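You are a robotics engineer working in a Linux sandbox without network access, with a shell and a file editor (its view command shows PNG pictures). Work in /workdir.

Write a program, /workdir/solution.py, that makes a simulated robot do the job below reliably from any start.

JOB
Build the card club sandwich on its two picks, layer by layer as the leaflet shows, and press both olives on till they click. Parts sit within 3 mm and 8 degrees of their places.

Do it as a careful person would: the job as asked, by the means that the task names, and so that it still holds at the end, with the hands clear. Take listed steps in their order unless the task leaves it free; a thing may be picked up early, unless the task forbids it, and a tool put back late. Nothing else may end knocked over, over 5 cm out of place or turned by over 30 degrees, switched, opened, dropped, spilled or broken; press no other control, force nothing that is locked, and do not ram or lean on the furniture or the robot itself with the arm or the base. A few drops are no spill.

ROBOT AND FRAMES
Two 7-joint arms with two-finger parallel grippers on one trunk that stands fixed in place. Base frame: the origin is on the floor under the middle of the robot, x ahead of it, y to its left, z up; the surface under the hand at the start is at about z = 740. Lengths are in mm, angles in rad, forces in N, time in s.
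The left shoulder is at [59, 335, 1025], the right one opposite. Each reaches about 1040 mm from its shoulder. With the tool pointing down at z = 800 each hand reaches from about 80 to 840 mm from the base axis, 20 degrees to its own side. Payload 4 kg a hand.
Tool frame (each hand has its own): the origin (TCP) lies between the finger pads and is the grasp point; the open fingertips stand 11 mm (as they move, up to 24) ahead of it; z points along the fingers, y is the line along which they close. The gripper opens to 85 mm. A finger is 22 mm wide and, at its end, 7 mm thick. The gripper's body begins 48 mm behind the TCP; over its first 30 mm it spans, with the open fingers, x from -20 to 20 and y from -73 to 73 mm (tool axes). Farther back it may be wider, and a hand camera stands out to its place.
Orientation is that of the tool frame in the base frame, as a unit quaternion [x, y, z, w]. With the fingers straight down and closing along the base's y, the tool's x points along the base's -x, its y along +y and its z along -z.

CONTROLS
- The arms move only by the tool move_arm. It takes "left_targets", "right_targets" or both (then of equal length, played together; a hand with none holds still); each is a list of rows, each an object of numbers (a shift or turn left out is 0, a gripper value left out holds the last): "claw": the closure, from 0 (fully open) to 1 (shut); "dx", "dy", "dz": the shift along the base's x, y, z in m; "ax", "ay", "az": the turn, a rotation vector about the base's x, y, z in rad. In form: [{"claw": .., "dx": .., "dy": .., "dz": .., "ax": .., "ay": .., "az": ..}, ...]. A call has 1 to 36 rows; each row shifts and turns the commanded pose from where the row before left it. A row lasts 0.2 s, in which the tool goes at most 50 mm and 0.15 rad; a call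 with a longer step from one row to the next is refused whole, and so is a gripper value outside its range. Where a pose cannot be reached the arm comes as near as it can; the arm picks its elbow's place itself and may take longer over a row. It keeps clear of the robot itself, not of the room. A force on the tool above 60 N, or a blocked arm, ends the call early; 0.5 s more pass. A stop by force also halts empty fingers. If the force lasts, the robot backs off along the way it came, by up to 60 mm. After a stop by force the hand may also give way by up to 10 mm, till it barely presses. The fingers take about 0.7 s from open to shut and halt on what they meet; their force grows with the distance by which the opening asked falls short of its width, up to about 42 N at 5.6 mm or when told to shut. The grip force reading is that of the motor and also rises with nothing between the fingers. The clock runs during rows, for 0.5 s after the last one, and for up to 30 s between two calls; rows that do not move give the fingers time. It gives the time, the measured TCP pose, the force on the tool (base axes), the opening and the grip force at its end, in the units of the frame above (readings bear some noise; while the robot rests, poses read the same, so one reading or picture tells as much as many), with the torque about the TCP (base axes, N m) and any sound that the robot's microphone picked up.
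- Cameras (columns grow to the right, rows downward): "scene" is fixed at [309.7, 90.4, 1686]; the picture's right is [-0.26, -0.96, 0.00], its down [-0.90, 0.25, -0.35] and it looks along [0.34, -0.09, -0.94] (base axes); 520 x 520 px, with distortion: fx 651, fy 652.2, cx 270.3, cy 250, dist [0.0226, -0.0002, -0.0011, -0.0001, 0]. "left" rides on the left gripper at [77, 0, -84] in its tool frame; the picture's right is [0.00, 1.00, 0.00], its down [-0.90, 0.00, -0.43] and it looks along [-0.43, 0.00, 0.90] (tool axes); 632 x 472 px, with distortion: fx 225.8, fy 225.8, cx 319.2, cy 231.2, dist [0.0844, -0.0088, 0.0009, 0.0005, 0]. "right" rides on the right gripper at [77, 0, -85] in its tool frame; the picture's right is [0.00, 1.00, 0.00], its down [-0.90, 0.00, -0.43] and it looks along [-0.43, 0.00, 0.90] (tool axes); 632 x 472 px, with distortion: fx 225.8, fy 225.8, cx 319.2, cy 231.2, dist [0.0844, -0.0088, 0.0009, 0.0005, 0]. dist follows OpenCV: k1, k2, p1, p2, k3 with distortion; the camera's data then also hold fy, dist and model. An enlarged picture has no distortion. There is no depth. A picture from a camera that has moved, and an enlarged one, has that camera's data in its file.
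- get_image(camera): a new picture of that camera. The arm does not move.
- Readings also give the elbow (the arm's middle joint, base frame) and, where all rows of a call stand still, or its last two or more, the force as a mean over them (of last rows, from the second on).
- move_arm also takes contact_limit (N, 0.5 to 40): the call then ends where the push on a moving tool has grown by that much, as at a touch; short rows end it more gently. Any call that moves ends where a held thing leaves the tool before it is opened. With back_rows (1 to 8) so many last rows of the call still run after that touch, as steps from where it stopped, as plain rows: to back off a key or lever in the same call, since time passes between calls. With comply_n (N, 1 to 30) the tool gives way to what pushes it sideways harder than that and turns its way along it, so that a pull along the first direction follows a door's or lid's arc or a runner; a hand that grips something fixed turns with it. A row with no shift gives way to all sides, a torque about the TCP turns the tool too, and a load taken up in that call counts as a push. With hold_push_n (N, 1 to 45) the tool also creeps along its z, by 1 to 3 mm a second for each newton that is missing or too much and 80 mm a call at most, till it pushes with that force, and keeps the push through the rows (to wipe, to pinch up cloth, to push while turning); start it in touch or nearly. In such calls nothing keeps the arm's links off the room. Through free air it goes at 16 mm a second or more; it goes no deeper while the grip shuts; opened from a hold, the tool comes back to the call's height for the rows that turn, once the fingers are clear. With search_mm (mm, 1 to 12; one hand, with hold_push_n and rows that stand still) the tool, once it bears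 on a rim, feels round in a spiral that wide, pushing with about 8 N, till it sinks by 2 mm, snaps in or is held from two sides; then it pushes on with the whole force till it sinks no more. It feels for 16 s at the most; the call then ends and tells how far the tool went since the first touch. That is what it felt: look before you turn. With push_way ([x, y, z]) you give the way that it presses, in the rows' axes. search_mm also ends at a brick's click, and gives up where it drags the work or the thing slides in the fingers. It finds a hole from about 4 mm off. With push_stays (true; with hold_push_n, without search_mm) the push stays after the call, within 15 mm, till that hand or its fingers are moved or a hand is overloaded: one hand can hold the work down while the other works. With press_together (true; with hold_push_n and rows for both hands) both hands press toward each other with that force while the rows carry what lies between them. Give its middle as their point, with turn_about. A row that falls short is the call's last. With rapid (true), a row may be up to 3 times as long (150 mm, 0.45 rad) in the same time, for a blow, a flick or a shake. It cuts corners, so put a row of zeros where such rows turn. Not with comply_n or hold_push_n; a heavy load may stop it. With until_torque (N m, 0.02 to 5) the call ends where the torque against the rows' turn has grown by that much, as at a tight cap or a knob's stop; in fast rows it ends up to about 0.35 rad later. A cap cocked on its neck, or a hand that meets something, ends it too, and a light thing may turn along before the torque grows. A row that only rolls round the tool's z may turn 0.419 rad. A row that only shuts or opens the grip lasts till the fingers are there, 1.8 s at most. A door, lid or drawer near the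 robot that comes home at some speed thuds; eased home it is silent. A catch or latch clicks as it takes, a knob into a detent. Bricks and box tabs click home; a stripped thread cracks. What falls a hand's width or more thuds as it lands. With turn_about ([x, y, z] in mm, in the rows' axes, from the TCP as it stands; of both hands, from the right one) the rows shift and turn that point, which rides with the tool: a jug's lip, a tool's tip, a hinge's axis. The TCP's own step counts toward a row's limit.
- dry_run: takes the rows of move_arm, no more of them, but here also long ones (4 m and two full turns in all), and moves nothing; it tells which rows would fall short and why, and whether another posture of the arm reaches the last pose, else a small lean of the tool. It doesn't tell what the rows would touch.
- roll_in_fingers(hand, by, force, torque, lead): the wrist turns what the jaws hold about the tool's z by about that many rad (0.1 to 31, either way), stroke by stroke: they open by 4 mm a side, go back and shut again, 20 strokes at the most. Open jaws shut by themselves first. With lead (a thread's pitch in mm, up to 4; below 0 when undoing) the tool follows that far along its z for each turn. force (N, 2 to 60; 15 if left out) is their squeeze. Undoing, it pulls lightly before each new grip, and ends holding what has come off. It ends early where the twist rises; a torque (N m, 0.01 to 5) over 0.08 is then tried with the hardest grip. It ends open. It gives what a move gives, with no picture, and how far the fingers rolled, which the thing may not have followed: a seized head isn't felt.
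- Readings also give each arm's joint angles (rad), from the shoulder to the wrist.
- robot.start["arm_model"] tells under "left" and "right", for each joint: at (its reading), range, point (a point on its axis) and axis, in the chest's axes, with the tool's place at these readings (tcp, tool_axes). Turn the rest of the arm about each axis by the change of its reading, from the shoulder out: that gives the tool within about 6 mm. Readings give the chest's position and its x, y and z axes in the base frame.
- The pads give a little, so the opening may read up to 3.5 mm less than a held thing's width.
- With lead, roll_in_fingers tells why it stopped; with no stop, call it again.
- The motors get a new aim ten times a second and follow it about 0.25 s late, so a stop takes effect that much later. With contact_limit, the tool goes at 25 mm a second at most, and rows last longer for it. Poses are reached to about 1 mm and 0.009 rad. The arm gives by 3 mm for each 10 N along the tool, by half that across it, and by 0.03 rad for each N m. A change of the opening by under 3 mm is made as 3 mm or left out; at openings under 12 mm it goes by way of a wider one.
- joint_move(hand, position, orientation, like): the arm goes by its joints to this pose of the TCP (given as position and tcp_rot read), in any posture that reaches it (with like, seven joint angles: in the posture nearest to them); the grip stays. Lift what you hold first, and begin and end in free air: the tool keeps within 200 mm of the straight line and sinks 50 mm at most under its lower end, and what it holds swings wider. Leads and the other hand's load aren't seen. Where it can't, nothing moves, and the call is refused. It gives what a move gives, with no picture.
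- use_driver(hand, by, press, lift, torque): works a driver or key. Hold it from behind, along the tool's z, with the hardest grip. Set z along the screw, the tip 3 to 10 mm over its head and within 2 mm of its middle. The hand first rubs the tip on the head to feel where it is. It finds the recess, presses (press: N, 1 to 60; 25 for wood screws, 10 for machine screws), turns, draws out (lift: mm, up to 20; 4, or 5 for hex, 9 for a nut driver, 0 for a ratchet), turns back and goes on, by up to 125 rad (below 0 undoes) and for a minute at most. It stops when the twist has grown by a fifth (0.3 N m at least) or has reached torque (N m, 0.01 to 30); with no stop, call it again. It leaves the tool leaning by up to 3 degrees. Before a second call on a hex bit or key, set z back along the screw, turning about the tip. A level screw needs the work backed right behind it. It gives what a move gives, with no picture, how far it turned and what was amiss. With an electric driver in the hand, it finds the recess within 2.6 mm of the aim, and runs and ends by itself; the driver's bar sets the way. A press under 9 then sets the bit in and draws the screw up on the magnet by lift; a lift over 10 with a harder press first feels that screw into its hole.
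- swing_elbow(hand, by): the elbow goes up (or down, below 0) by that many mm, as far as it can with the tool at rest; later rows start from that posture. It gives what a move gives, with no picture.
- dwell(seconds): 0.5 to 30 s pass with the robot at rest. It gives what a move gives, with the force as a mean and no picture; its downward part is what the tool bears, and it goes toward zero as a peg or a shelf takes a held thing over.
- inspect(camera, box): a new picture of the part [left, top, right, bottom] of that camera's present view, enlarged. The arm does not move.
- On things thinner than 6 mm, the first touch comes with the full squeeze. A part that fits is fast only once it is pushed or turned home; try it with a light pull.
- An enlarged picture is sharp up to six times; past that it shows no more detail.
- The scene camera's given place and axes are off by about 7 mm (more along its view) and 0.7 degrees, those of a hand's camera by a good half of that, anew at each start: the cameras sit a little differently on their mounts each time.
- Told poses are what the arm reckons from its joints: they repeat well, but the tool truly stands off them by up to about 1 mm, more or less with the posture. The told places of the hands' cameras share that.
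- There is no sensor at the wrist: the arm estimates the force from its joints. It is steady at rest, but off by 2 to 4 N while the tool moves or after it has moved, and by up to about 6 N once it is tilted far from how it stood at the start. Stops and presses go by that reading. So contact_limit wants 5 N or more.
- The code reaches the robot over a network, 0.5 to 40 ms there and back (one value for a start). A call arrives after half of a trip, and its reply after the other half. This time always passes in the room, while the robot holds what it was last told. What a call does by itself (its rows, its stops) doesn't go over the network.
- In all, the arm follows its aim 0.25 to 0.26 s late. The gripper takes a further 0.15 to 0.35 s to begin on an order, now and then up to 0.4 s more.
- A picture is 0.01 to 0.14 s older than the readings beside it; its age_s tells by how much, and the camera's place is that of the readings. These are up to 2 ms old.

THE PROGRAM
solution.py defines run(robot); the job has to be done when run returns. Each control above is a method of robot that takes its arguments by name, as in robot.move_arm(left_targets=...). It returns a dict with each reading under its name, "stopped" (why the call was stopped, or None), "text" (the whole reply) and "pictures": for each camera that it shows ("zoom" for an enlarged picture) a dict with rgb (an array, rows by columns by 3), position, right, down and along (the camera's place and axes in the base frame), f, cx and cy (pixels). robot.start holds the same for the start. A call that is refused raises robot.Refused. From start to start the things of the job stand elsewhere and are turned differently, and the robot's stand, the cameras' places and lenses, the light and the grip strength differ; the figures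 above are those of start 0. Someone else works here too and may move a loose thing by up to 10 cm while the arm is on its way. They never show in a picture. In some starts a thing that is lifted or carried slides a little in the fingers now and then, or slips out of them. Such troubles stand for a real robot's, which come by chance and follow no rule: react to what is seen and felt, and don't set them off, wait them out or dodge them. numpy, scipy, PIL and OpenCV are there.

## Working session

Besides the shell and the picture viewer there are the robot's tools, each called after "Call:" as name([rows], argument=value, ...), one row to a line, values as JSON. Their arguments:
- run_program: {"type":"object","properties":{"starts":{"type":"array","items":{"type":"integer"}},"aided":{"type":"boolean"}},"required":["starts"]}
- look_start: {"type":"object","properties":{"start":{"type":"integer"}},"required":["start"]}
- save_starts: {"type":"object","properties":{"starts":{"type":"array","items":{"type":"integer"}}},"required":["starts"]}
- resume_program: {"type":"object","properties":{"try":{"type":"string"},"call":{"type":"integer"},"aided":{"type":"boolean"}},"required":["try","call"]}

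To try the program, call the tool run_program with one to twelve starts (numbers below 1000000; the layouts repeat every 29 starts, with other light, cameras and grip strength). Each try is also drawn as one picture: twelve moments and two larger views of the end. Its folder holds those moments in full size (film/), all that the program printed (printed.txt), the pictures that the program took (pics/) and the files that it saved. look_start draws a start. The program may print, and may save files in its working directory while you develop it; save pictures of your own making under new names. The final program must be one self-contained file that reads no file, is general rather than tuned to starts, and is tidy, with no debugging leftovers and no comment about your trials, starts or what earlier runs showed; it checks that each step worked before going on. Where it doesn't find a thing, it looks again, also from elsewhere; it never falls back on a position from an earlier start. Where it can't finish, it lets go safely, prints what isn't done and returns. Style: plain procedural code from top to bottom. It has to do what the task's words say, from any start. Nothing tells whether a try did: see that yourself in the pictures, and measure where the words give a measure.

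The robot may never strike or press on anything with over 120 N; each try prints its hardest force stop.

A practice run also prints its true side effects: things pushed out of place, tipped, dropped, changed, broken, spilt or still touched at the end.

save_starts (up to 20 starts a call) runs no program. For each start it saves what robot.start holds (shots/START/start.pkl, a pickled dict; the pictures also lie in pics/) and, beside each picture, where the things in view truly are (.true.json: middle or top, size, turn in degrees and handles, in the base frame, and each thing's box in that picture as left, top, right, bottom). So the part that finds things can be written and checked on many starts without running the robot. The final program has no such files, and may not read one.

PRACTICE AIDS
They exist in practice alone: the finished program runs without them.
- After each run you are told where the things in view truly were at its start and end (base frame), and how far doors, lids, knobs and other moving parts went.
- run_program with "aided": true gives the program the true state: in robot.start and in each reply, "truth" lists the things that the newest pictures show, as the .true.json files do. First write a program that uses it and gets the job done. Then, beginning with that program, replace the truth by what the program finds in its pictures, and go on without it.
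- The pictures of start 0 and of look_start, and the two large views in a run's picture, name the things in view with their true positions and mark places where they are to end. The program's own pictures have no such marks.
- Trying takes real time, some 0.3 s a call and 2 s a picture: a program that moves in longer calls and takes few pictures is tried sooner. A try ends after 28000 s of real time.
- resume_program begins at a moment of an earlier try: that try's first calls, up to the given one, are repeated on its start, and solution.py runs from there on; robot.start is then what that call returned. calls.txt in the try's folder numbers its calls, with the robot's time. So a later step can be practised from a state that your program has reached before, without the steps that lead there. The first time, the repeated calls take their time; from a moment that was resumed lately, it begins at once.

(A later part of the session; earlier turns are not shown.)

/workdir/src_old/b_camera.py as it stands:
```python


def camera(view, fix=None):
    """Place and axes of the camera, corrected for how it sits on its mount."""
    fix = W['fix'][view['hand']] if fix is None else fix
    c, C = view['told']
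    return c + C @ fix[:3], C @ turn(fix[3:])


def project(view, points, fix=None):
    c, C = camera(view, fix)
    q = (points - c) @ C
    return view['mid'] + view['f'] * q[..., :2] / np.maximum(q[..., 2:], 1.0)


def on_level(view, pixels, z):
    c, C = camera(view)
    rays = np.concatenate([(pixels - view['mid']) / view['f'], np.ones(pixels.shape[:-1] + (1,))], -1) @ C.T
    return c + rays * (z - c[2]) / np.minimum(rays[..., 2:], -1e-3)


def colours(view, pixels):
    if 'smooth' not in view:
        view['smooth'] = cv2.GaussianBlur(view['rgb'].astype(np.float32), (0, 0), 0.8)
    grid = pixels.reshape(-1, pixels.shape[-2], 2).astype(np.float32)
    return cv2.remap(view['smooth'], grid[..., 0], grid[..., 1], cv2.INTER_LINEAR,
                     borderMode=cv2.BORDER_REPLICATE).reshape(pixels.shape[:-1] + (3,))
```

```bash
cd /workdir && cut -c1-200 runs/013_start16/trace.txt | head -50; wc -l src/*
```

```text
  t=7.2 hop l [430.0, 470.0, 1000.0] err [-0.2, -0.3, 0.1] F [-0.4, 1.6, 1.7] gap 85.2 0.0 j [-0.4, 0.3, 0.0, 1.7, -0.0, 1.2, 0.4] dq 0.01  
  t=14.0 hop r [430.0, -470.0, 1000.0] err [-0.4, -0.1, -0.4] F [1.0, 0.8, -0.2] gap 85.2 0.1 j [-0.3, 0.3, 0.0, 1.7, -0.0, 1.2, 0.4] dq 0.05  
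  t=17.8 hop r [550.0, -100.0, 1050.0] err [-0.2, 0.5, -0.3] F [0.0, 1.6, -1.4] gap 85.2 0.0 j [0.5, 0.3, -0.0, 1.6, 0.3, 0.9, -0.7] dq 0.04  
  view v001_get_bearings
    fit fit_tray [646.3, 7.8, 743.5] yaw -0.4 z [0.0, -0.0, 1.0] moved [-0.69, -1.19, -1.55] hit 176 / 176
    fit fit_board [626.9, -10.4, 762.8] yaw 95.7 z [0.0, -0.01, 1.0] moved [-0.22, 1.0, -0.19] hit 143 / 173
  view v002_get_bearings
    fit fit_board [625.8, -11.1, 762.1] yaw 95.7 z [0.0, -0.01, 1.0] moved [0.34, 0.31, -0.86] hit 143 / 176
  t=28.2 hop r [582.8, -35.7, 898.4] err [0.0, -0.0, -0.1] F [0.7, 2.4, -0.2] gap 85.2 0.0 j [0.5, 0.6, 0.0, 1.6, -0.0, 0.6, 2.0] dq 0.04  
  view v003_calibrate
    fit fit_board [629.9, -14.7, 763.7] yaw 5.8 z [0.0, -0.01, 1.0] moved [-0.43, -0.12, 0.71] hit 163 / 163
  t=35.5 hop r [586.6, -39.0, 900.0] err [-0.6, 0.2, -0.3] F [-0.3, 1.3, -0.1] gap 85.2 0.0 j [0.5, 0.6, -0.0, 1.6, 0.0, 0.6, 0.0] dq 0.02  
  view v004_calibrate
    fit fit_board [627.2, -11.0, 762.3] yaw 95.7 z [0.0, -0.0, 1.0] moved [0.1, 0.37, -0.74] hit 145 / 177
  t=38.5 hop r [583.8, -93.8, 885.4] err [-0.2, 0.0, -0.3] F [1.2, 0.3, -0.3] gap 85.2 0.0 j [0.2, 0.7, -0.0, 1.5, -0.4, 0.8, 0.5] dq 0.02  
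  t=40.7 hop r [617.4, -116.6, 898.5] err [-0.5, 0.4, -0.2] F [-0.4, 0.5, -1.7] gap 85.2 0.1 j [0.0, 0.8, -0.0, 1.5, -0.8, 1.0, 1.0] dq 0.02  
  view v005_calibrate
    fit fit_board [627.3, -10.0, 760.2] yaw 95.8 z [0.0, -0.0, 1.0] moved [-1.44, 1.43, -2.83] hit 129 / 160
  t=43.9 hop r [534.6, -90.8, 888.0] err [0.0, 0.3, 0.4] F [0.4, 0.6, -0.1] gap 85.2 0.0 j [0.2, 0.7, -0.0, 1.4, -0.4, 1.1, 0.5] dq 0.09  
  t=45.9 hop r [503.9, -84.1, 871.9] err [0.2, -0.3, -0.2] F [1.0, 0.8, -0.5] gap 85.2 0.1 j [0.5, 0.7, 0.0, 1.4, -0.0, 1.1, 0.0] dq 0.10  
  t=48.0 hop r [515.9, -52.5, 888.0] err [-0.3, 0.3, 0.4] F [0.0, 1.2, 0.4] gap 85.2 0.0 j [0.7, 0.7, -0.0, 1.4, 0.4, 1.1, -0.4] dq 0.09  
  t=50.2 hop r [531.3, 35.2, 898.5] err [-0.0, 0.5, -0.6] F [0.9, 1.7, -0.9] gap 85.2 0.1 j [1.0, 0.8, 0.0, 1.5, 0.8, 1.0, -1.0] dq 0.02  
  view v006_calibrate
    fit fit_board [626.5, -11.2, 764.0] yaw 95.8 z [-0.0, -0.0, 1.0] moved [-0.61, 0.21, 0.96] hit 123 / 158
  t=54.5 hop r [583.4, -35.8, 900.2] err [0.4, -0.3, -0.2] F [0.0, 2.9, -0.8] gap 85.2 0.0 j [0.5, 0.6, 0.0, 1.6, -0.0, 0.6, -1.9] dq 0.03  
  view v007_calibrate
    fit fit_board [622.1, -7.1, 761.5] yaw 95.7 z [0.0, -0.0, 1.0] moved [-0.19, 1.05, -1.45] hit 130 / 158
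calibrated right 6 [-51.21, 8.93, -73.89] [0.45, 8.12, 1.67] [631.67, -8.59, 757.69, 84.47] 48.39
  t=59.8 hop r [550.0, -140.0, 1050.0] err [0.0, 0.1, 0.1] F [-0.2, 2.5, -0.4] gap 85.2 0.1 j [0.5, 0.3, -0.0, 1.6, 0.3, 0.9, -0.6] dq 0.03  
  view v008_get_bearings
    fit fit_tray [647.1, 7.8, 744.2] yaw -0.5 z [0.0, -0.01, 1.0] moved [0.11, -1.22, -0.8] hit 176 / 176
    fit fit_board [628.6, -20.0, 763.4] yaw 5.7 z [0.0, -0.0, 1.0] moved [-0.9, -0.62, 0.4] hit 170 / 170
  view v009_get_bearings
    fit fit_board [626.2, -10.9, 762.4] yaw 95.7 z [0.0, -0.01, 1.0] moved [-0.16, 0.48, -0.64] hit 142 / 172
  t=69.9 hop r [583.1, -35.5, 898.6] err [-0.1, 0.1, -0.0] F [-0.1, 1.9, -0.5] gap 85.2 0.0 j [0.5, 0.6, 0.0, 1.6, -0.0, 0.6, 1.9] dq 0.03  
  view v010_calibrate
    fit fit_board [628.7, -5.2, 763.9] yaw 95.8 z [0.0, -0.01, 1.0] moved [-0.8, -0.21, 0.88] hit 120 / 158
  t=77.2 hop r [585.8, -30.1, 900.1] err [-0.3, 0.2, -0.0] F [-0.2, 2.0, -2.0] gap 85.2 0.0 j [0.5, 0.6, 0.0, 1.6, -0.0, 0.6, 0.0] dq 0.03  
  view v011_calibrate
    fit fit_board [628.0, -20.6, 762.1] yaw 5.7 z [-0.0, -0.0, 1.0] moved [0.06, 0.41, -0.9] hit 179 / 179
  t=80.3 hop r [583.8, -93.9, 885.5] err [0.2, 0.3, -0.3] F [-0.8, 1.2, -0.8] gap 85.2 0.0 j [0.2, 0.7, -0.0, 1.5, -0.4, 0.8, 0.5] dq 0.02  
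  t=82.5 hop r [616.7, -126.1, 898.5] err [0.3, 0.4, 0.3] F [-0.7, 1.4, -1.8] gap 85.2 0.1 j [0.0, 0.8, -0.0, 1.5, -0.8, 1.0, 1.0] dq 0.02  
  view v012_calibrate
    fit fit_board [628.1, -19.5, 760.4] yaw 5.8 z [0.0, -0.0, 1.0] moved [-1.37, 1.47, -2.63] hit 156 / 156
  t=85.8 hop r [535.2, -99.4, 887.9] err [0.2, -0.2, -0.3] F [0.6, -0.2, -1.2] gap 85.2 0.0 j [0.2, 0.7, -0.0, 1.4, -0.4, 1.1, 0.5] dq 0.09  
  t=87.7 hop r [504.2, -92.4, 872.0] err [-0.3, -0.1, -0.1] F [0.2, -0.3, -0.7] gap 85.2 0.0 j [0.5, 0.7, 0.0, 1.4, -0.0, 1.1, 0.0] dq 0.10  
  t=89.8 hop r [516.4, -61.0, 888.1] err [-0.3, 0.2, 0.3] F [0.0, 1.4, -1.3] gap 85.2 0.1 j [0.7, 0.7, -0.0, 1.5, 0.4, 1.1, -0.5] dq 0.08  
  t=92.1 hop r [532.8, 26.9, 898.5] err [-0.1, 0.2, 0.2] F [-0.2, 0.5, -1.3] gap 85.2 0.0 j [1.0, 0.8, 0.0, 1.5, 0.8, 1.0, -1.0] dq 0.01  
  view v013_calibrate
    fit fit_board [627.8, -21.0, 764.1] yaw 5.8 z [-0.0, -0.0, 1.0] moved [-0.16, 1.66, 1.13] hit 155 / 155
  281 src/a_motion.py
  164 src/b_camera.py
  189 src/c_see.py
  198 src/d_plan.py
  340 src/e_job.py
   45 src/z_dev.py
 1217 total
```

```bash
cd /workdir && cat build.sh && cat src/a_motion.py src/b_camera.py
```

```text
#!/bin/sh
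cd /workdir
if [ "$1" = final ]; then cat src/[a-e]_*.py | grep -v '#DEV' > solution.py; else cat src/[a-e]_*.py src/z_dev.py > solution.py; fi
python3 -m py_compile solution.py && wc -l solution.py
"""Builds the card club sandwich on its two picks and presses the olives on.

A pose is a pair (point, axes) in mm. What the robot knows of the room is kept in W.
"""
import cv2
import numpy as np
from scipy.optimize import least_squares
from scipy.spatial.transform import Rotation as Rot

W = {}

# The robot.
UP = np.array([0.0, 0.0, 1.0])
SIDE = {'left': 1.0, 'right': -1.0}
UPPER_ARM, FOREARM, WRIST, REACH = 420.8, 314.4, 309.5, 722.0
CORNERS = np.array([[x, y, z] for x in (-1, 1) for y in (-1, 1) for z in (-1, 1)], float)

# Heights above the floor, and half sizes.
TABLE = 740.0
FELT, PEDESTAL, RIM, NAPKIN, SAFE_Z = TABLE + 5, TABLE + 13, TABLE + 16, TABLE + 23, TABLE + 120
TRAY_OUT, TRAY_IN, BOARD, CELL = np.array([140.0, 330.0]), np.array([129.0, 319.0]), np.array([75.0, 57.5]), 9.6

# The parts. A tint is (log red/green, log blue/green) against the felt; holds are the angles to grip at.
ANGLES = np.radians(np.arange(0, 360, 3.75))
RING = np.column_stack([np.cos(ANGLES), np.sin(ANGLES), 0 * ANGLES])
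COS, SIN = np.abs(RING[:, 0]), np.abs(RING[:, 1])
TOAST = np.minimum(29 / np.maximum(COS, SIN), 48 / (COS + SIN))
LAYERS = {
    'lettuce': dict(thick=5, tint=(-0.25, -1.1), radii=29 + 2 * np.cos(12 * ANGLES), holds=range(15, 360, 30)),
    'tomato': dict(thick=6, tint=(1.45, -0.45), radii=28 + 0 * ANGLES, holds=range(0, 360, 30)),
    'onion': dict(thick=5, tint=(0.45, 0.42), radii=26 + 0 * ANGLES, holds=range(0, 360, 30)),
    'pale toast': dict(thick=9, tint=(0.22, -0.35), radii=TOAST, holds=range(0, 360, 90)),
    'ham': dict(thick=5, tint=(0.5, -0.05), radii=((COS / 30) ** 3.65 + (SIN / 28.6) ** 3.65) ** (-1 / 3.65), holds=range(0, 360, 90)),
    'cheese': dict(thick=5, tint=(0.3, -1.2), radii=np.minimum(36.1 / (COS + SIN), 33.5), holds=range(45, 360, 90)),
    'seeded toast': dict(thick=9, tint=(0.55, -0.85), radii=TOAST, holds=range(0, 360, 90)),
}
OLIVES = ('first olive', 'second olive')
OLIVE_TINT, CAP_TINT = (-0.05, -1.05), (1.45, -0.35)
BASE_THICK, PICK_APART, PICK_TOP, OLIVE_REST = 9.0, 14.0, 68.0, 68.3

# Round parts as (height, radius).
OLIVE = ((-12, 5.6), (-8, 8.0), (-3.5, 9.0), (3.5, 9.0), (8.3, 7.8), (12, 4.6))
CAP = ((12, 3.5), (13.3, 3.5), (13.8, 2.0))
PICK = ((0, 2.5), (PICK_TOP - 6, 2.5), (PICK_TOP, 0.7))


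# ---------------------------------------------------------------- geometry

def unit(v):
    return np.asarray(v, float) / np.linalg.norm(v)


def heading(deg):
    return np.array([np.cos(np.radians(deg)), np.sin(np.radians(deg)), 0.0])


def bearing(v):
    return np.degrees(np.arctan2(v[1], v[0]))


def turn(rotvec):
    return cv2.Rodrigues(np.asarray(rotvec, float))[0]


def spin(deg):
    return turn(UP * np.radians(deg))


def swing(a, b):
    """The least turn that takes direction a to direction b."""
    axis = np.cross(a, b) + 1e-9 * np.cross(a, (0.6, 0.8, 0.1))
    return turn(unit(axis) * np.arccos(np.clip(a @ b, -1, 1)))


def apart(R, Q):
    return np.degrees(np.arccos(np.clip((np.trace(R.T @ Q) - 1) / 2, -1, 1)))


def orient(yaw, tilt=0.0, roll=0.0):
    """Tool axes, fingers down: at yaw 0 the camera looks ahead; a positive tilt lowers the camera."""
    return spin(yaw) @ turn([np.radians(roll), 0, 0]) @ turn([0, np.pi - np.radians(tilt), 0])


def chain(a, b):
    return a[0] + a[1] @ b[0], a[1] @ b[1]


def invert(pose):
    return -pose[0] @ pose[1], pose[1].T


def shifted(pose, by):
    return pose[0] + by, pose[1]


def placed(pose, points):
    return pose[0] + points @ pose[1].T


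def revolve(profile, every=3):
    return np.vstack([RING[::every] * r + UP * z for z, r in profile])


def rectangle(half, step):
    """Points along a rectangle's sides and the sides' directions."""
    corners = np.array([[1, -1, 0], [1, 1, 0], [-1, 1, 0], [-1, -1, 0]]) * np.r_[half, 0]
    sides = [np.linspace(a, b, int(np.linalg.norm(b - a) / step), endpoint=False) for a, b in zip(corners, np.roll(corners, -1, 0))]
    return np.vstack(sides), np.vstack([np.tile(unit(s[1] - s[0]), (len(s), 1)) for s in sides])


def body(name):
    """Points on a part's surface, in its own frame."""
    if name in OLIVES:
        return revolve(OLIVE + CAP, 6)
    rim, half = RING * LAYERS[name]['radii'][:, None], UP * LAYERS[name]['thick'] / 2
    return np.vstack([rim + half, rim - half, rim[::6] / 2 + half])


def height(name):
    return 24.0 if name in OLIVES else LAYERS[name]['thick']


def pick(side):
    """The foot of a pick in the board's frame."""
    return np.array([PICK_APART * side, 0.0, 0.0])


# ---------------------------------------------------------------- the arms

def shoulder(hand):
    return np.array([59.0, 335.0 * SIDE[hand], 1025.0])


def tool(hand):
    r = W['reading']
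    return np.array(r[hand + '_position'], float), Rot.from_quat(r[hand + '_tcp_rot']).as_matrix()


def gap(hand):
    return W['reading'][hand + '_finger_gap']


def joints(hand):
    return np.array(W['reading'][hand + '_joint angles'])


def tip_z(opening):
    """How far the fingertips stand ahead of the TCP."""
    return 24.0 - 0.93 * (57.15 - np.sqrt(57.15 ** 2 - (opening / 2 - 5.0) ** 2))


def hand_boxes(opening):
    """Middles and half sizes of boxes round the hand: six for the fingers, then body, wrist and camera."""
    g, t = opening / 2, tip_z(opening)
    finger = [[-11, 11, g, g + 7, t - 38, t], [-11, 11, g, g + 13.5, t - 40, t - 7], [-20, 20, max(g - 9, 0), g + 33, -50, t - 39]]
    b = np.array(finger + [[x0, x1, -y1, -y0, z0, z1] for x0, x1, y0, y1, z0, z1 in finger] +
                 [[-22, 22, -75, 75, -75, -47], [-44, 44, -44, 44, -150, -92], [-54, 54, -56, 56, -360, -136],
                  [36, 107, -20, 20, -124, -77], [-63, -25, -22, 22, -130, -77], [0, 86, -52, 52, -168, -127]], float)
    return (b[:, 0::2] + b[:, 1::2]) / 2, (b[:, 1::2] - b[:, 0::2]) / 2


def hand_corners(pose, opening):
    mid, half = hand_boxes(opening)
    return placed(pose, mid[:, None] + half[:, None] * CORNERS)


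def lowest(pose, opening):
    return hand_corners(pose, opening)[..., 2].min()


def joint_pair(roll, bend):
    return turn([0, 0, roll]) @ turn([0, bend, 0])


def forward(hand, q):
    s = SIDE[hand]
    upper = joint_pair(-s * q[0], q[1])
    fore = upper @ joint_pair(s * q[2], q[3])
    R = fore @ joint_pair(s * q[4], q[5]) @ joint_pair(s * q[6] + np.pi, 0)
    return shoulder(hand) + UPPER_ARM * upper[:, 2] + FOREARM * fore[:, 2] + WRIST * R[:, 2], R


def arm_span(hand, pose):
    return pose[0] - WRIST * pose[1][:, 2] - shoulder(hand)


def posture(hand, pose, bent=0.35):
    """Joint angles with the elbow up and well inside their ranges, or None."""
    s, arm = SIDE[hand], arm_span(hand, pose)
    d = np.linalg.norm(arm)
    if not 320 < d < REACH:
        return None
    along = (d * d + UPPER_ARM ** 2 - FOREARM ** 2) / (2 * d)
    high = unit(UP - arm * arm[2] / d ** 2)
    wide = s * np.cross(high, arm / d)
    for swivel in (0.0, 0.45, 0.8, -0.3):
        elbow = arm / d * along + np.sqrt(UPPER_ARM ** 2 - along ** 2) * (np.cos(swivel) * high + np.sin(swivel) * wide)
        q = [-s * np.arctan2(elbow[1], elbow[0]), np.arccos(elbow[2] / UPPER_ARM)]
        upper = joint_pair(-s * q[0], q[1])
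        f = upper.T @ (arm - elbow) / FOREARM
        q += [s * np.arctan2(f[1], f[0]), np.arccos(f[2])]
        M = (upper @ joint_pair(s * q[2], q[3])).T @ pose[1] * (-1, -1, 1)
        for b in ((1, -1) if M[0, 2] > 0 else (-1, 1)):
            wrist = [s * np.arctan2(b * M[1, 2], b * M[0, 2]), b * np.arccos(np.clip(M[2, 2], -1, 1)),
                     s * np.arctan2(b * M[2, 1], -b * M[2, 0])]
            if elbow[0] > 60 and abs(wrist[0]) < 2.3 and bent < abs(wrist[1]) < 1.85 and abs(wrist[2]) < 2.7:
                return np.array(q + wrist)
    return None


def within_reach(hand, pose):
    """The pose, drawn back toward the shoulder if it is too far."""
    arm = arm_span(hand, pose)
    over = np.hypot(arm[0], arm[1]) - np.sqrt((REACH - 1) ** 2 - arm[2] ** 2)
    return shifted(pose, -max(over, 0) * heading(bearing(arm)))


def aloft(hand, pose):
    """The pose, raised till the hand clears everything on the tray."""
    return within_reach(hand, shifted(pose, UP * max(SAFE_Z - lowest(pose, gap(hand)), 0)))


def move(robot, hand, goal, step=20.0, **options):
    """A straight move; False if it was stopped on the way."""
    p, R = tool(hand)
    d, w = goal[0] - p, Rot.from_matrix(goal[1] @ R.T).as_rotvec()
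    n = min(int(max(np.linalg.norm(d) / step, np.linalg.norm(w) / 0.1)) + 1, 35)
    row = dict(zip(('dx', 'dy', 'dz', 'ax', 'ay', 'az'), map(float, np.r_[d / 1000, w] / n)))
    W['reading'] = robot.move_arm(**{hand + '_targets': [row] * n + [{'dx': 0.0}]}, **options)
    trace(hand, goal[0], W['reading'])  #DEV
    return not W['reading']['stopped']


def hop(robot, hand, goal, like):
    """A move by the joints into the posture nearest to like; False if it was refused or stopped."""
    try:
        W['reading'] = robot.joint_move(hand=hand, position=goal[0].tolist(), like=like.tolist(),
                                        orientation=Rot.from_matrix(goal[1]).as_quat().tolist())
    except robot.Refused:
        log('REFUSED', hand, goal[0], like, sys.exc_info()[1])  #DEV
        return False
    trace(hand, goal[0], W['reading'], like)  #DEV
    return not W['reading']['stopped']


def claw(robot, hand, opening):
    W['reading'] = robot.move_arm(**{hand + '_targets': [{'claw': float(np.clip(1 - opening / 85, 0, 1))}]})
    trace(hand, tool(hand)[0], W['reading'])  #DEV


def rise(robot, hand):
    top = aloft(hand, tool(hand))
    return top[0][2] - tool(hand)[0][2] < 4 or move(robot, hand, top)


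def travel(robot, hand, goal):
    """Up, across above everything on the tray, and gently down again; the other hand makes room first."""
    for other in W['busy'] - {hand}:
        park(robot, other)
    W['busy'].add(hand)
    over = aloft(hand, goal)
    q1 = posture(hand, over)
    q1 = posture(hand, over, 0.0) if q1 is None else q1
    if q1 is None or not rise(robot, hand):
        return False
    q0 = joints(hand)
    dip = SAFE_Z - min(lowest(forward(hand, q), gap(hand)) for q in np.linspace(q0, q1, 13))
    for q in np.linspace(q0, q1, 2 if dip < 8 else 3 if dip < 25 else 5)[1:-1]:
        if not hop(robot, hand, aloft(hand, forward(hand, q)), q):
            return False
    if not hop(robot, hand, over, q1):
        return False
    return np.linalg.norm(over[0] - goal[0]) < 2 or move(robot, hand, goal, contact_limit=8)


def park(robot, hand):
    busy, W['busy'] = W['busy'] - {hand}, set()
    for _ in range(3):
        if travel(robot, hand, (np.array([430.0, 470.0 * SIDE[hand], 1000.0]), orient(180))):
            break
    W['busy'] = busy


# ---------------------------------------------------------------- the hands' cameras

def told_pose(pic):
    axes = np.column_stack([pic['right'], pic['down'], pic['along']])
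    return np.array(pic['position'], float), Rot.from_matrix(axes).as_matrix()


def picture(robot, hand, point, radius):
    """An enlarged picture of the ball of that radius round the point."""
    f, cx, cy, height, width = W['lens'][hand]
    x, y, z = placed(invert(chain(tool(hand), W['mount'][hand])), point) - W['fix'][hand][:3]
    z = max(z, 20.0)
    h = np.clip(f * radius * np.sqrt(x * x + y * y + z * z) / z ** 2, height / 12, height / 2)
    w = h * width / height
    u, v = np.clip(cx + f * x / z, w, width - w), np.clip(cy + f * y / z, h, height - h)
    pic = robot.inspect(camera=hand, box=[int(round(a)) for a in (u - w, v - h, u + w, v + h)])['pictures']['zoom']
    view = dict(hand=hand, rgb=cv2.GaussianBlur(pic['rgb'].astype(np.float32), (0, 0), 0.9), f=pic['f'],
                mid=np.array([pic['cx'], pic['cy']]), told=told_pose(pic), fingers=hand_corners(tool(hand), gap(hand))[:7])
    keep(view, pic)  #DEV
    return view


def camera(view, fix=None):
    """The camera's pose, corrected for how it sits on its mount."""
    fix = W['fix'][view['hand']] if fix is None else fix
    return chain(view['told'], (fix[:3], turn(fix[3:])))


def project(view, points, fix=None):
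    c, C = camera(view, fix)
    q = (points - c) @ C
    return view['mid'] + view['f'] * q[..., :2] / np.maximum(q[..., 2:], 1.0)


def colours(view, pixels):
    return cv2.remap(view['rgb'], pixels.astype(np.float32), None, cv2.INTER_LINEAR)


def flatten(view, plane, half, step=1.0):
    """The picture as it falls on a square of the plane, and that square's points."""
    a = np.arange(-half, half + step / 2, step)
    grid = plane[0] + a[None, :, None] * plane[1][:, 0] + a[:, None, None] * plane[1][:, 1]
    return colours(view, project(view, grid)), grid


def tints(rgb):
    light = np.log(rgb + 4)
    return light[..., ::2] - light[..., 1:2]


def likeness(view, rgb, tint):
    """Near 1 where the colour has that tint, whatever the light."""
    d, size = tints(rgb) - W['felt'][view['hand']] - tint, np.hypot(*tint)
    depth, hue = d @ tint / size, d @ (-tint[1], tint[0]) / size
    return np.exp(-0.5 * (depth / (0.1 + 0.28 * size)) ** 2 - 0.5 * (hue / (0.08 + 0.1 * size)) ** 2).astype(np.float32)


def disc(radius):
    a = np.arange(-int(radius), int(radius) + 1)
    return (np.hypot(a, a[:, None]) <= radius).astype(np.uint8)


def disc_mean(image, radius):
    return cv2.filter2D(image, -1, disc(radius) / disc(radius).sum(), borderType=cv2.BORDER_CONSTANT)


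def peaks(score, least, spacing, count):
    """The highest points of a map as (row, column), some way apart."""
    score, found = score.astype(np.float32), []
    while len(found) < count and score.max() > least:
        found.append(np.unravel_index(score.argmax(), score.shape))
        cv2.circle(score, (int(found[-1][1]), int(found[-1][0])), spacing, float(least), -1)
    return found


def best_match(feature, grid, pattern, size, yaws):
    """The level pose at which pattern(x, y) matches the feature map best."""
    step = np.linalg.norm(grid[0, 1] - grid[0, 0])
    a = step * np.arange(-int(size / step), int(size / step) + 1)
    points = np.dstack(np.meshgrid(a, a))
    best = (-np.inf, None)
    for yaw in yaws:
        kernel = pattern(*np.moveaxis(points @ spin(yaw)[:2, :2], 2, 0)).astype(np.float32)
        score = cv2.filter2D(feature.astype(np.float32), -1, kernel, borderType=cv2.BORDER_CONSTANT)
        if score.max() > best[0]:
            best = score.max(), (grid[np.unravel_index(score.argmax(), score.shape)], spin(yaw))
    return best[1]


def fill_hull(mask, pixels):
    return cv2.fillConvexPoly(mask, cv2.convexHull(np.round(pixels).astype(np.int32)), 1)


def in_sight(view, pixels, solids):
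    """Which pixels lie in the picture and behind neither the fingers nor one of the solids."""
    mask = np.pad(np.zeros(np.array(view['rgb'].shape[:2]) - 16, np.uint8), 8, constant_values=1)
    for solid in list(view['fingers']) + list(solids):
        fill_hull(mask, project(view, solid))
    u, v = np.clip(np.round(pixels).astype(int), 0, np.array(mask.shape[::-1]) - 1).T
    return mask[v, u] == 0


def find_edges(view, pixels, across, reach, change):
    """How far along across the clearest edge lies; change, unless None, tells how the colour has to change there."""
    t = np.arange(-int(reach) - 3, int(reach) + 4)
    profile = colours(view, np.clip(pixels[:, None] + across[:, None] * t[:, None], 0, np.array(view['rgb'].shape[1::-1]) - 1))
    d = (profile[:, 2:] - profile[:, :-2]) / (profile.mean((1, 2)) + 12)[:, None, None]
    grey = d.mean(2, keepdims=True)
    g = np.linalg.norm(2.5 * (d - grey) + 0.6 * grey, axis=2) if change is None else (d * change[:, None]).sum(2)
    crest = (g[:, 1:-1] >= g[:, :-2]) & (g[:, 1:-1] >= g[:, 2:])
    i, rows = np.argmax(g[:, 1:-1] * crest * np.exp(-0.7 * (t[2:-2] / (reach + 1)) ** 2), 1), np.arange(len(g))
    a, b, c = g[rows, i], g[rows, i + 1], g[rows, i + 2]
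    return t[i + 2] + np.clip(0.5 * (a - c) / np.minimum(a - 2 * b + c, -1e-6), -1, 1), crest[rows, i] & (b > 0.06)


def refine(view, edges, guess, doubt, reaches, solids=()):
    """Fits a thing's edges to the picture, from a guess that is in doubt by so much (mm and degrees, on its own axes).

    edges(eye) gives points and tangents in the thing's frame, and the change of colour toward each
    tangent's left. The result holds the pose, the points, which of them were in sight and which of these lie on an edge of the picture.
    """
    doubt = np.array(doubt, float) * np.repeat([1, np.pi / 180], 3)
    pose_at = lambda x: chain(guess, (x[:3] * doubt[:3], turn(x[3:] * doubt[3:])))
    x = np.zeros(6)
    for reach in reaches:
        pose = pose_at(x)
        eye = placed(invert(pose), camera(view)[0])
        points, tangents, change = edges(eye)
        scale = view['f'] / np.linalg.norm(eye)
        pixels = project(view, placed(pose, points))
        along = project(view, placed(pose, points + 0.2 * tangents)) - pixels
        across = along[:, ::-1] * (1, -1) / (np.linalg.norm(along, axis=1, keepdims=True) + 1e-9)
        seen = in_sight(view, pixels, solids)
        offset, found = find_edges(view, pixels, across, reach * scale, change)
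        found &= seen
        marks = pixels + across * offset[:, None]
        miss = lambda x: ((project(view, placed(pose_at(x), points)) - marks) * across).sum(1) / scale
        soft = 0.15 + 0.2 * reach
        for _ in range(3):
            weight = found / (0.45 * (1 + (miss(x) / soft) ** 2) ** (0.25 if _ == 0 else 0.6))
            x = least_squares(lambda x: np.r_[miss(x) * weight, x], x, method='lm', max_nfev=30).x
    hit = found & (np.abs(miss(x)) < max(0.35, 0.7 / scale))
    fit = dict(pose=pose_at(x), points=points, seen=seen, hit=hit, marks=marks, across=across, view=view)
    note(fit, guess)  #DEV
    return fit


def share(fit, which=slice(None), least=12):
    """The share of the points in sight that lie on an edge."""
    return fit['hit'][which].sum() / max(fit['seen'][which].sum(), least)


def silhouette(vertices, eye, count):
    """Points and tangents along the outline of a convex solid as the eye sees it."""
    q = (vertices - eye) @ swing(UP, unit(eye - vertices.mean(0)))
    flat = (1000 * q[:, :2] / q[:, 2:]).astype(np.float32)
    loop = cv2.convexHull(flat, returnPoints=False)[:, 0]
    loop = np.r_[loop, loop[0]]
    length = np.r_[0, np.cumsum(np.linalg.norm(np.diff(flat[loop], axis=0), axis=1))]
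    at = np.interp((np.arange(count) + 0.5) / count * length[-1], length, np.arange(len(loop)))
    start, side = vertices[loop[at.astype(int)]], np.diff(vertices[loop], axis=0)[at.astype(int)]
    return start + side * (at % 1)[:, None], side / np.linalg.norm(side, axis=1, keepdims=True)
```

```bash
cd /workdir && cat src/c_see.py
```

```text
# ---------------------------------------------------------------- finding things in a picture

def tray_pattern(x, y):
    inside = np.minimum(TRAY_IN[0] - np.abs(x), TRAY_IN[1] - np.abs(y))
    return np.sign(inside) * (np.abs(inside) < 14)


def tray_edges(eye):
    points, tangents = rectangle(TRAY_IN, 10)
    return points, tangents, np.tile((-1.5, 0, 1.5), (len(points), 1))


def fit_tray(view, guess):
    fit = refine(view, tray_edges, guess, (8, 8, 2, 0.3, 0.3, 2), (6, 3, 1.5))
    if share(fit, least=60) > 0.6:
        W['tray'] = np.r_[fit['pose'][0][:2], FELT], spin(bearing(fit['pose'][1][:, 0]))
    return share(fit, least=60) > 0.6


def see_tray(view):
    """Finds the tray by its bluish felt, and takes the felt's tint as this camera's grey."""
    rgb, grid = flatten(view, (np.array([650.0, 0.0, FELT]), np.eye(3)), 600, 3.0)
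    lit = rgb.max(2) > 25
    blue = np.where(lit, np.clip(tints(rgb) @ (-1, 1), -0.7, 0.4), -0.2)
    if not fit_tray(view, best_match(blue, grid, tray_pattern, 370, range(-20, 21, 2))):
        return False
    felt = (np.abs(placed(invert(W['tray']), grid)[..., :2]) < TRAY_IN).all(2) & lit
    W['felt'][view['hand']] = np.median(tints(rgb)[felt], 0)
    return True


def napkin_pattern(x, y):
    """Light and dark of the gingham that shows round the bottom toast."""
    far = np.maximum(np.abs(x), np.abs(y))
    return (1 - np.floor(x / CELL + 5) % 2 - np.floor(5 - y / CELL) % 2) * ((far > 3 * CELL) & (far < 5 * CELL))


def napkin_edges(eye):
    line, place = (a.ravel() for a in np.meshgrid(np.arange(-4, 5), np.add.outer(np.arange(-5, 5), (0.3, 0.7))))
    keep = np.maximum(np.abs(line), np.abs(place)) > 3.2
    line, place, sign = line[keep], place[keep], np.where(line[keep] % 2, 1.0, -1.0)
    points = CELL * np.vstack([np.column_stack([line, place, 0 * line]), np.column_stack([place, -line, 0 * line])])
    return points, np.repeat([[0.0, -1, 0], [-1, 0, 0]], len(line), 0), np.outer(np.r_[sign, sign], (0, 1, 0))


def pick_solids(board):
    return [placed(board, revolve(((W['stack'], 2.5),) + PICK[1:]) + pick(side)) for side in (-1, 1)]


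def fit_board(view, guess, solids=(), lean=0.01):
    """Fits the napkin's checks and, if they agree, notes where the board stands."""
    stack = placed(guess, revolve(((0, 35), (W['stack'], 34))))
    fit = refine(view, napkin_edges, guess, (4, 4, 4, lean, lean, 3), (3, 2, 1), [stack] + pick_solids(guess) + list(solids))
    fit['good'] = share(fit, least=40) > 0.75
    if fit['good']:
        W['board'] = fit['pose'][0], spin(bearing(fit['pose'][1][:, 0]))
    return fit


def see_board(view, solids=(), lean=0.01):
    """Looks all over the tray for the napkin."""
    rgb, grid = flatten(view, (np.r_[W['tray'][0][:2], NAPKIN], np.eye(3)), 320, 1.6)
    light = np.log(rgb[..., 1] + 10)
    on_tray = (np.abs(placed(invert(W['tray']), grid)[..., :2]) < TRAY_OUT + 15).all(2)
    feature = np.clip(light - cv2.blur(light, (12, 12)), -0.4, 0.4) * on_tray
    return fit_board(view, best_match(feature, grid, napkin_pattern, 68, range(0, 360, 4)), solids, lean)


def pick_edges(side, eye):
    points, tangents = silhouette(revolve(PICK) + pick(side), eye, 160)
    bare = points[:, 2] > W['stack'] + 1
    return points[bare], tangents[bare], None


def layer_edges(name, eye):
    """The outline, at the lower face where the side shows, and then the rims of the holes."""
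    half = LAYERS[name]['thick'] / 2
    rim = RING * LAYERS[name]['radii'][:, None]
    tangents = np.roll(rim, -1, 0) - np.roll(rim, 1, 0)
    side_seen = ((eye - rim) * np.cross(tangents, UP)).sum(1) > 0
    rim[:, 2] = np.where(side_seen, -half, half)
    holes = np.vstack([3 * RING[::4] + pick(side) + UP * half for side in (-1, 1)])
    tangents = np.vstack([tangents] + 2 * [np.cross(UP, RING[::4])])
    return np.vstack([rim, holes]), tangents, None


def spot_layer(view, name, near, half):
    """Likely poses in the plane of near: a patch of the layer's tint with two dark holes."""
    lift = near[1][:, 2] * LAYERS[name]['thick'] / 2
    rgb, grid = flatten(view, shifted(near, lift), half + 30)
    patch = disc_mean(likeness(view, rgb, LAYERS[name]['tint']), 23)
    dark = disc_mean(cv2.morphologyEx(np.log(rgb.max(2) + 10), cv2.MORPH_BLACKHAT, disc(5)), 2.3)
    yaws = np.arange(-90, 90, 4)
    look = lambda d: cv2.warpAffine(dark, np.column_stack([np.eye(2), d[:2]]), dark.shape)
    pairs = np.array([np.minimum(look(PICK_APART * heading(a)), look(-PICK_APART * heading(a))) for a in yaws])
    score = patch ** 2 * np.sqrt(np.maximum(pairs.max(0), 0)) * (patch > 0.3)
    return [(grid[at] - lift, near[1] @ spin(yaws[pairs[:, at[0], at[1]].argmax()])) for at in peaks(score, 0.06, 8 if half < 40 else 30, 3)]


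def see_layer(view, name, near, half, solids=()):
    """The layer's pose if it shows within half of near, perhaps tipped."""
    best = (0.5, None)
    for tip in [np.zeros(3)] + [heading(a) * 0.35 for a in range(0, 360, 90)]:
        for guess in spot_layer(view, name, (near[0], near[1] @ turn(tip)), half)[:2]:
            fit = refine(view, lambda eye: layer_edges(name, eye), guess, (8, 8, 8, 10, 10, 10), (4, 3, 2, 1, 0.7), solids)
            quality = min(share(fit, slice(len(RING)), 40), 0.2 + share(fit, slice(len(RING), None), 20))
            log('    layer', name, round(quality, 2), round(share(fit, slice(len(RING)), 40), 2), round(share(fit, slice(len(RING), None), 20), 2))  #DEV
            if quality > best[0]:
                best = quality, fit['pose']
            if best[0] > 0.72:
                return best[1]
    return best[1]


def olive_edges(eye):
    points, tangents = silhouette(revolve(OLIVE, 2), eye, 72)
    cap, round_cap = silhouette(revolve(CAP), eye, 24)
    shows = (eye[2] > 12) | (cap[:, 2] > 12.8) & (eye[2] > -0.2 * np.linalg.norm(eye))
    points, tangents = np.vstack([points, cap[shows]]), np.vstack([tangents, round_cap[shows]])
    return points, tangents, None


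def spot_olives(view, near, half):
    """Places on the level of near where a small green patch shows."""
    rgb, grid = flatten(view, (near, np.eye(3)), half + 30)
    green = likeness(view, rgb, OLIVE_TINT)
    return [grid[at] for at in peaks(1.7 * disc_mean(green, 8) - 1.7 * disc_mean(green, 20), 0.4, 14, 5)]


def match_olive(view, near, axes, doubt):
    """How well, and in which pose, an olive shows close to near with its cap along one of the axes."""
    facing = swing(UP, unit(camera(view)[0] - near[0]))
    rgb, grid = flatten(view, (near[0], facing), 32, 0.4)
    green, red = likeness(view, rgb, OLIVE_TINT), likeness(view, rgb, CAP_TINT)
    best = (-np.inf, None, None)
    for axis in axes:
        R = swing(near[1][:, 2], axis) @ near[1]
        flesh, cap = (fill_hull(np.zeros((81, 81), np.uint8), (revolve(part, 6) @ R.T @ facing)[:, :2] / 0.4 + 40).astype(np.float32)
                      for part in (OLIVE, CAP))
        cap = cap if axis @ facing[:, 2] > 0.1 else cap * (1 - flesh)
        score = cv2.filter2D(green - 0.3, -1, flesh * (1 - cap)) + 2 * cv2.filter2D(red - 0.15, -1, cap)
        if score.max() > best[0]:
            best = score.max(), grid[np.unravel_index(score.argmax(), score.shape)], R
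    fit = refine(view, olive_edges, best[1:], doubt, (2.5, 1.5, 1, 0.6))
    log('    olive', round(best[0]), round(share(fit, least=40), 2))  #DEV
    return share(fit, least=40) * (best[0] > 250), fit['pose']


def see_loose_olive(view, near):
    """The pose of an olive that lies or stands close to near, set down on what is under it."""
    quality, (p, R) = match_olive(view, near, [heading(a) for a in range(0, 360, 15)] + [UP], (4, 4, 4, 8, 8, 1))
    if quality < 0.5:
        return None
    stands, ray = R[2, 2] > 0.7, p - camera(view)[0]
    level = UP if stands else heading(bearing(R[:, 2]))
    drop = ground(p) + (12 if stands else 9) - p[2]
    if abs(drop) < 4 + 0.02 * np.linalg.norm(ray) and level @ R[:, 2] > 0.96:
        return p + ray * drop / ray[2], swing(R[:, 2], level) @ R
    return p, R


def see_held_olive(view, near):
    """The pose of the olive between the fingers, where it may have slid and turned."""
    best = match_olive(view, near, [near[1][:, 2]], (2, 2, 2, 6, 6, 1))
    if best[0] < 0.8:
        axes = [near[1] @ orient(yaw, tilt)[:, 2] for tilt in range(10, 180, 16) for yaw in range(0, 360, 20)]
        quality, pose = match_olive(view, near, axes, (3, 3, 3, 12, 12, 1))
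        best = (quality, pose) if quality > best[0] + 0.07 else best
    return best[1] if best[0] > 0.5 else None


def see_loose(view, name, near):
    """The pose of a part that rests close to near, or None."""
    pose = see_loose_olive(view, near) if name in OLIVES else see_layer(view, name, near, 25)
    return pose if pose and pose[0][2] > ground(pose[0]) - 1 else None


def see_threaded(view, name, pose):
    """Whether the part shows in that pose on the picks."""
    if name in OLIVES:
        quality, found = match_olive(view, pose, [pose[1][:, 2]], (1.5, 1.5, 1.5, 5, 5, 1))
    else:
        fit = refine(view, lambda eye: layer_edges(name, eye), pose, (4, 4, 4, 6, 6, 4), (3, 2, 1), pick_solids(W['board']))
        face = flatten(view, shifted(pose, pose[1][:, 2] * height(name) / 2), 17)[0]
        quality, found = share(fit, slice(len(RING)), 40) * (likeness(view, face, LAYERS[name]['tint']).mean() > 0.3), fit['pose']
    log('    threaded', name, round(quality, 2), found[0] - pose[0], apart(found[1], pose[1]))  #DEV
    return quality > 0.45 and np.linalg.norm(found[0] - pose[0]) < 3 and apart(found[1], pose[1]) < (15 if name in OLIVES else 7)
```

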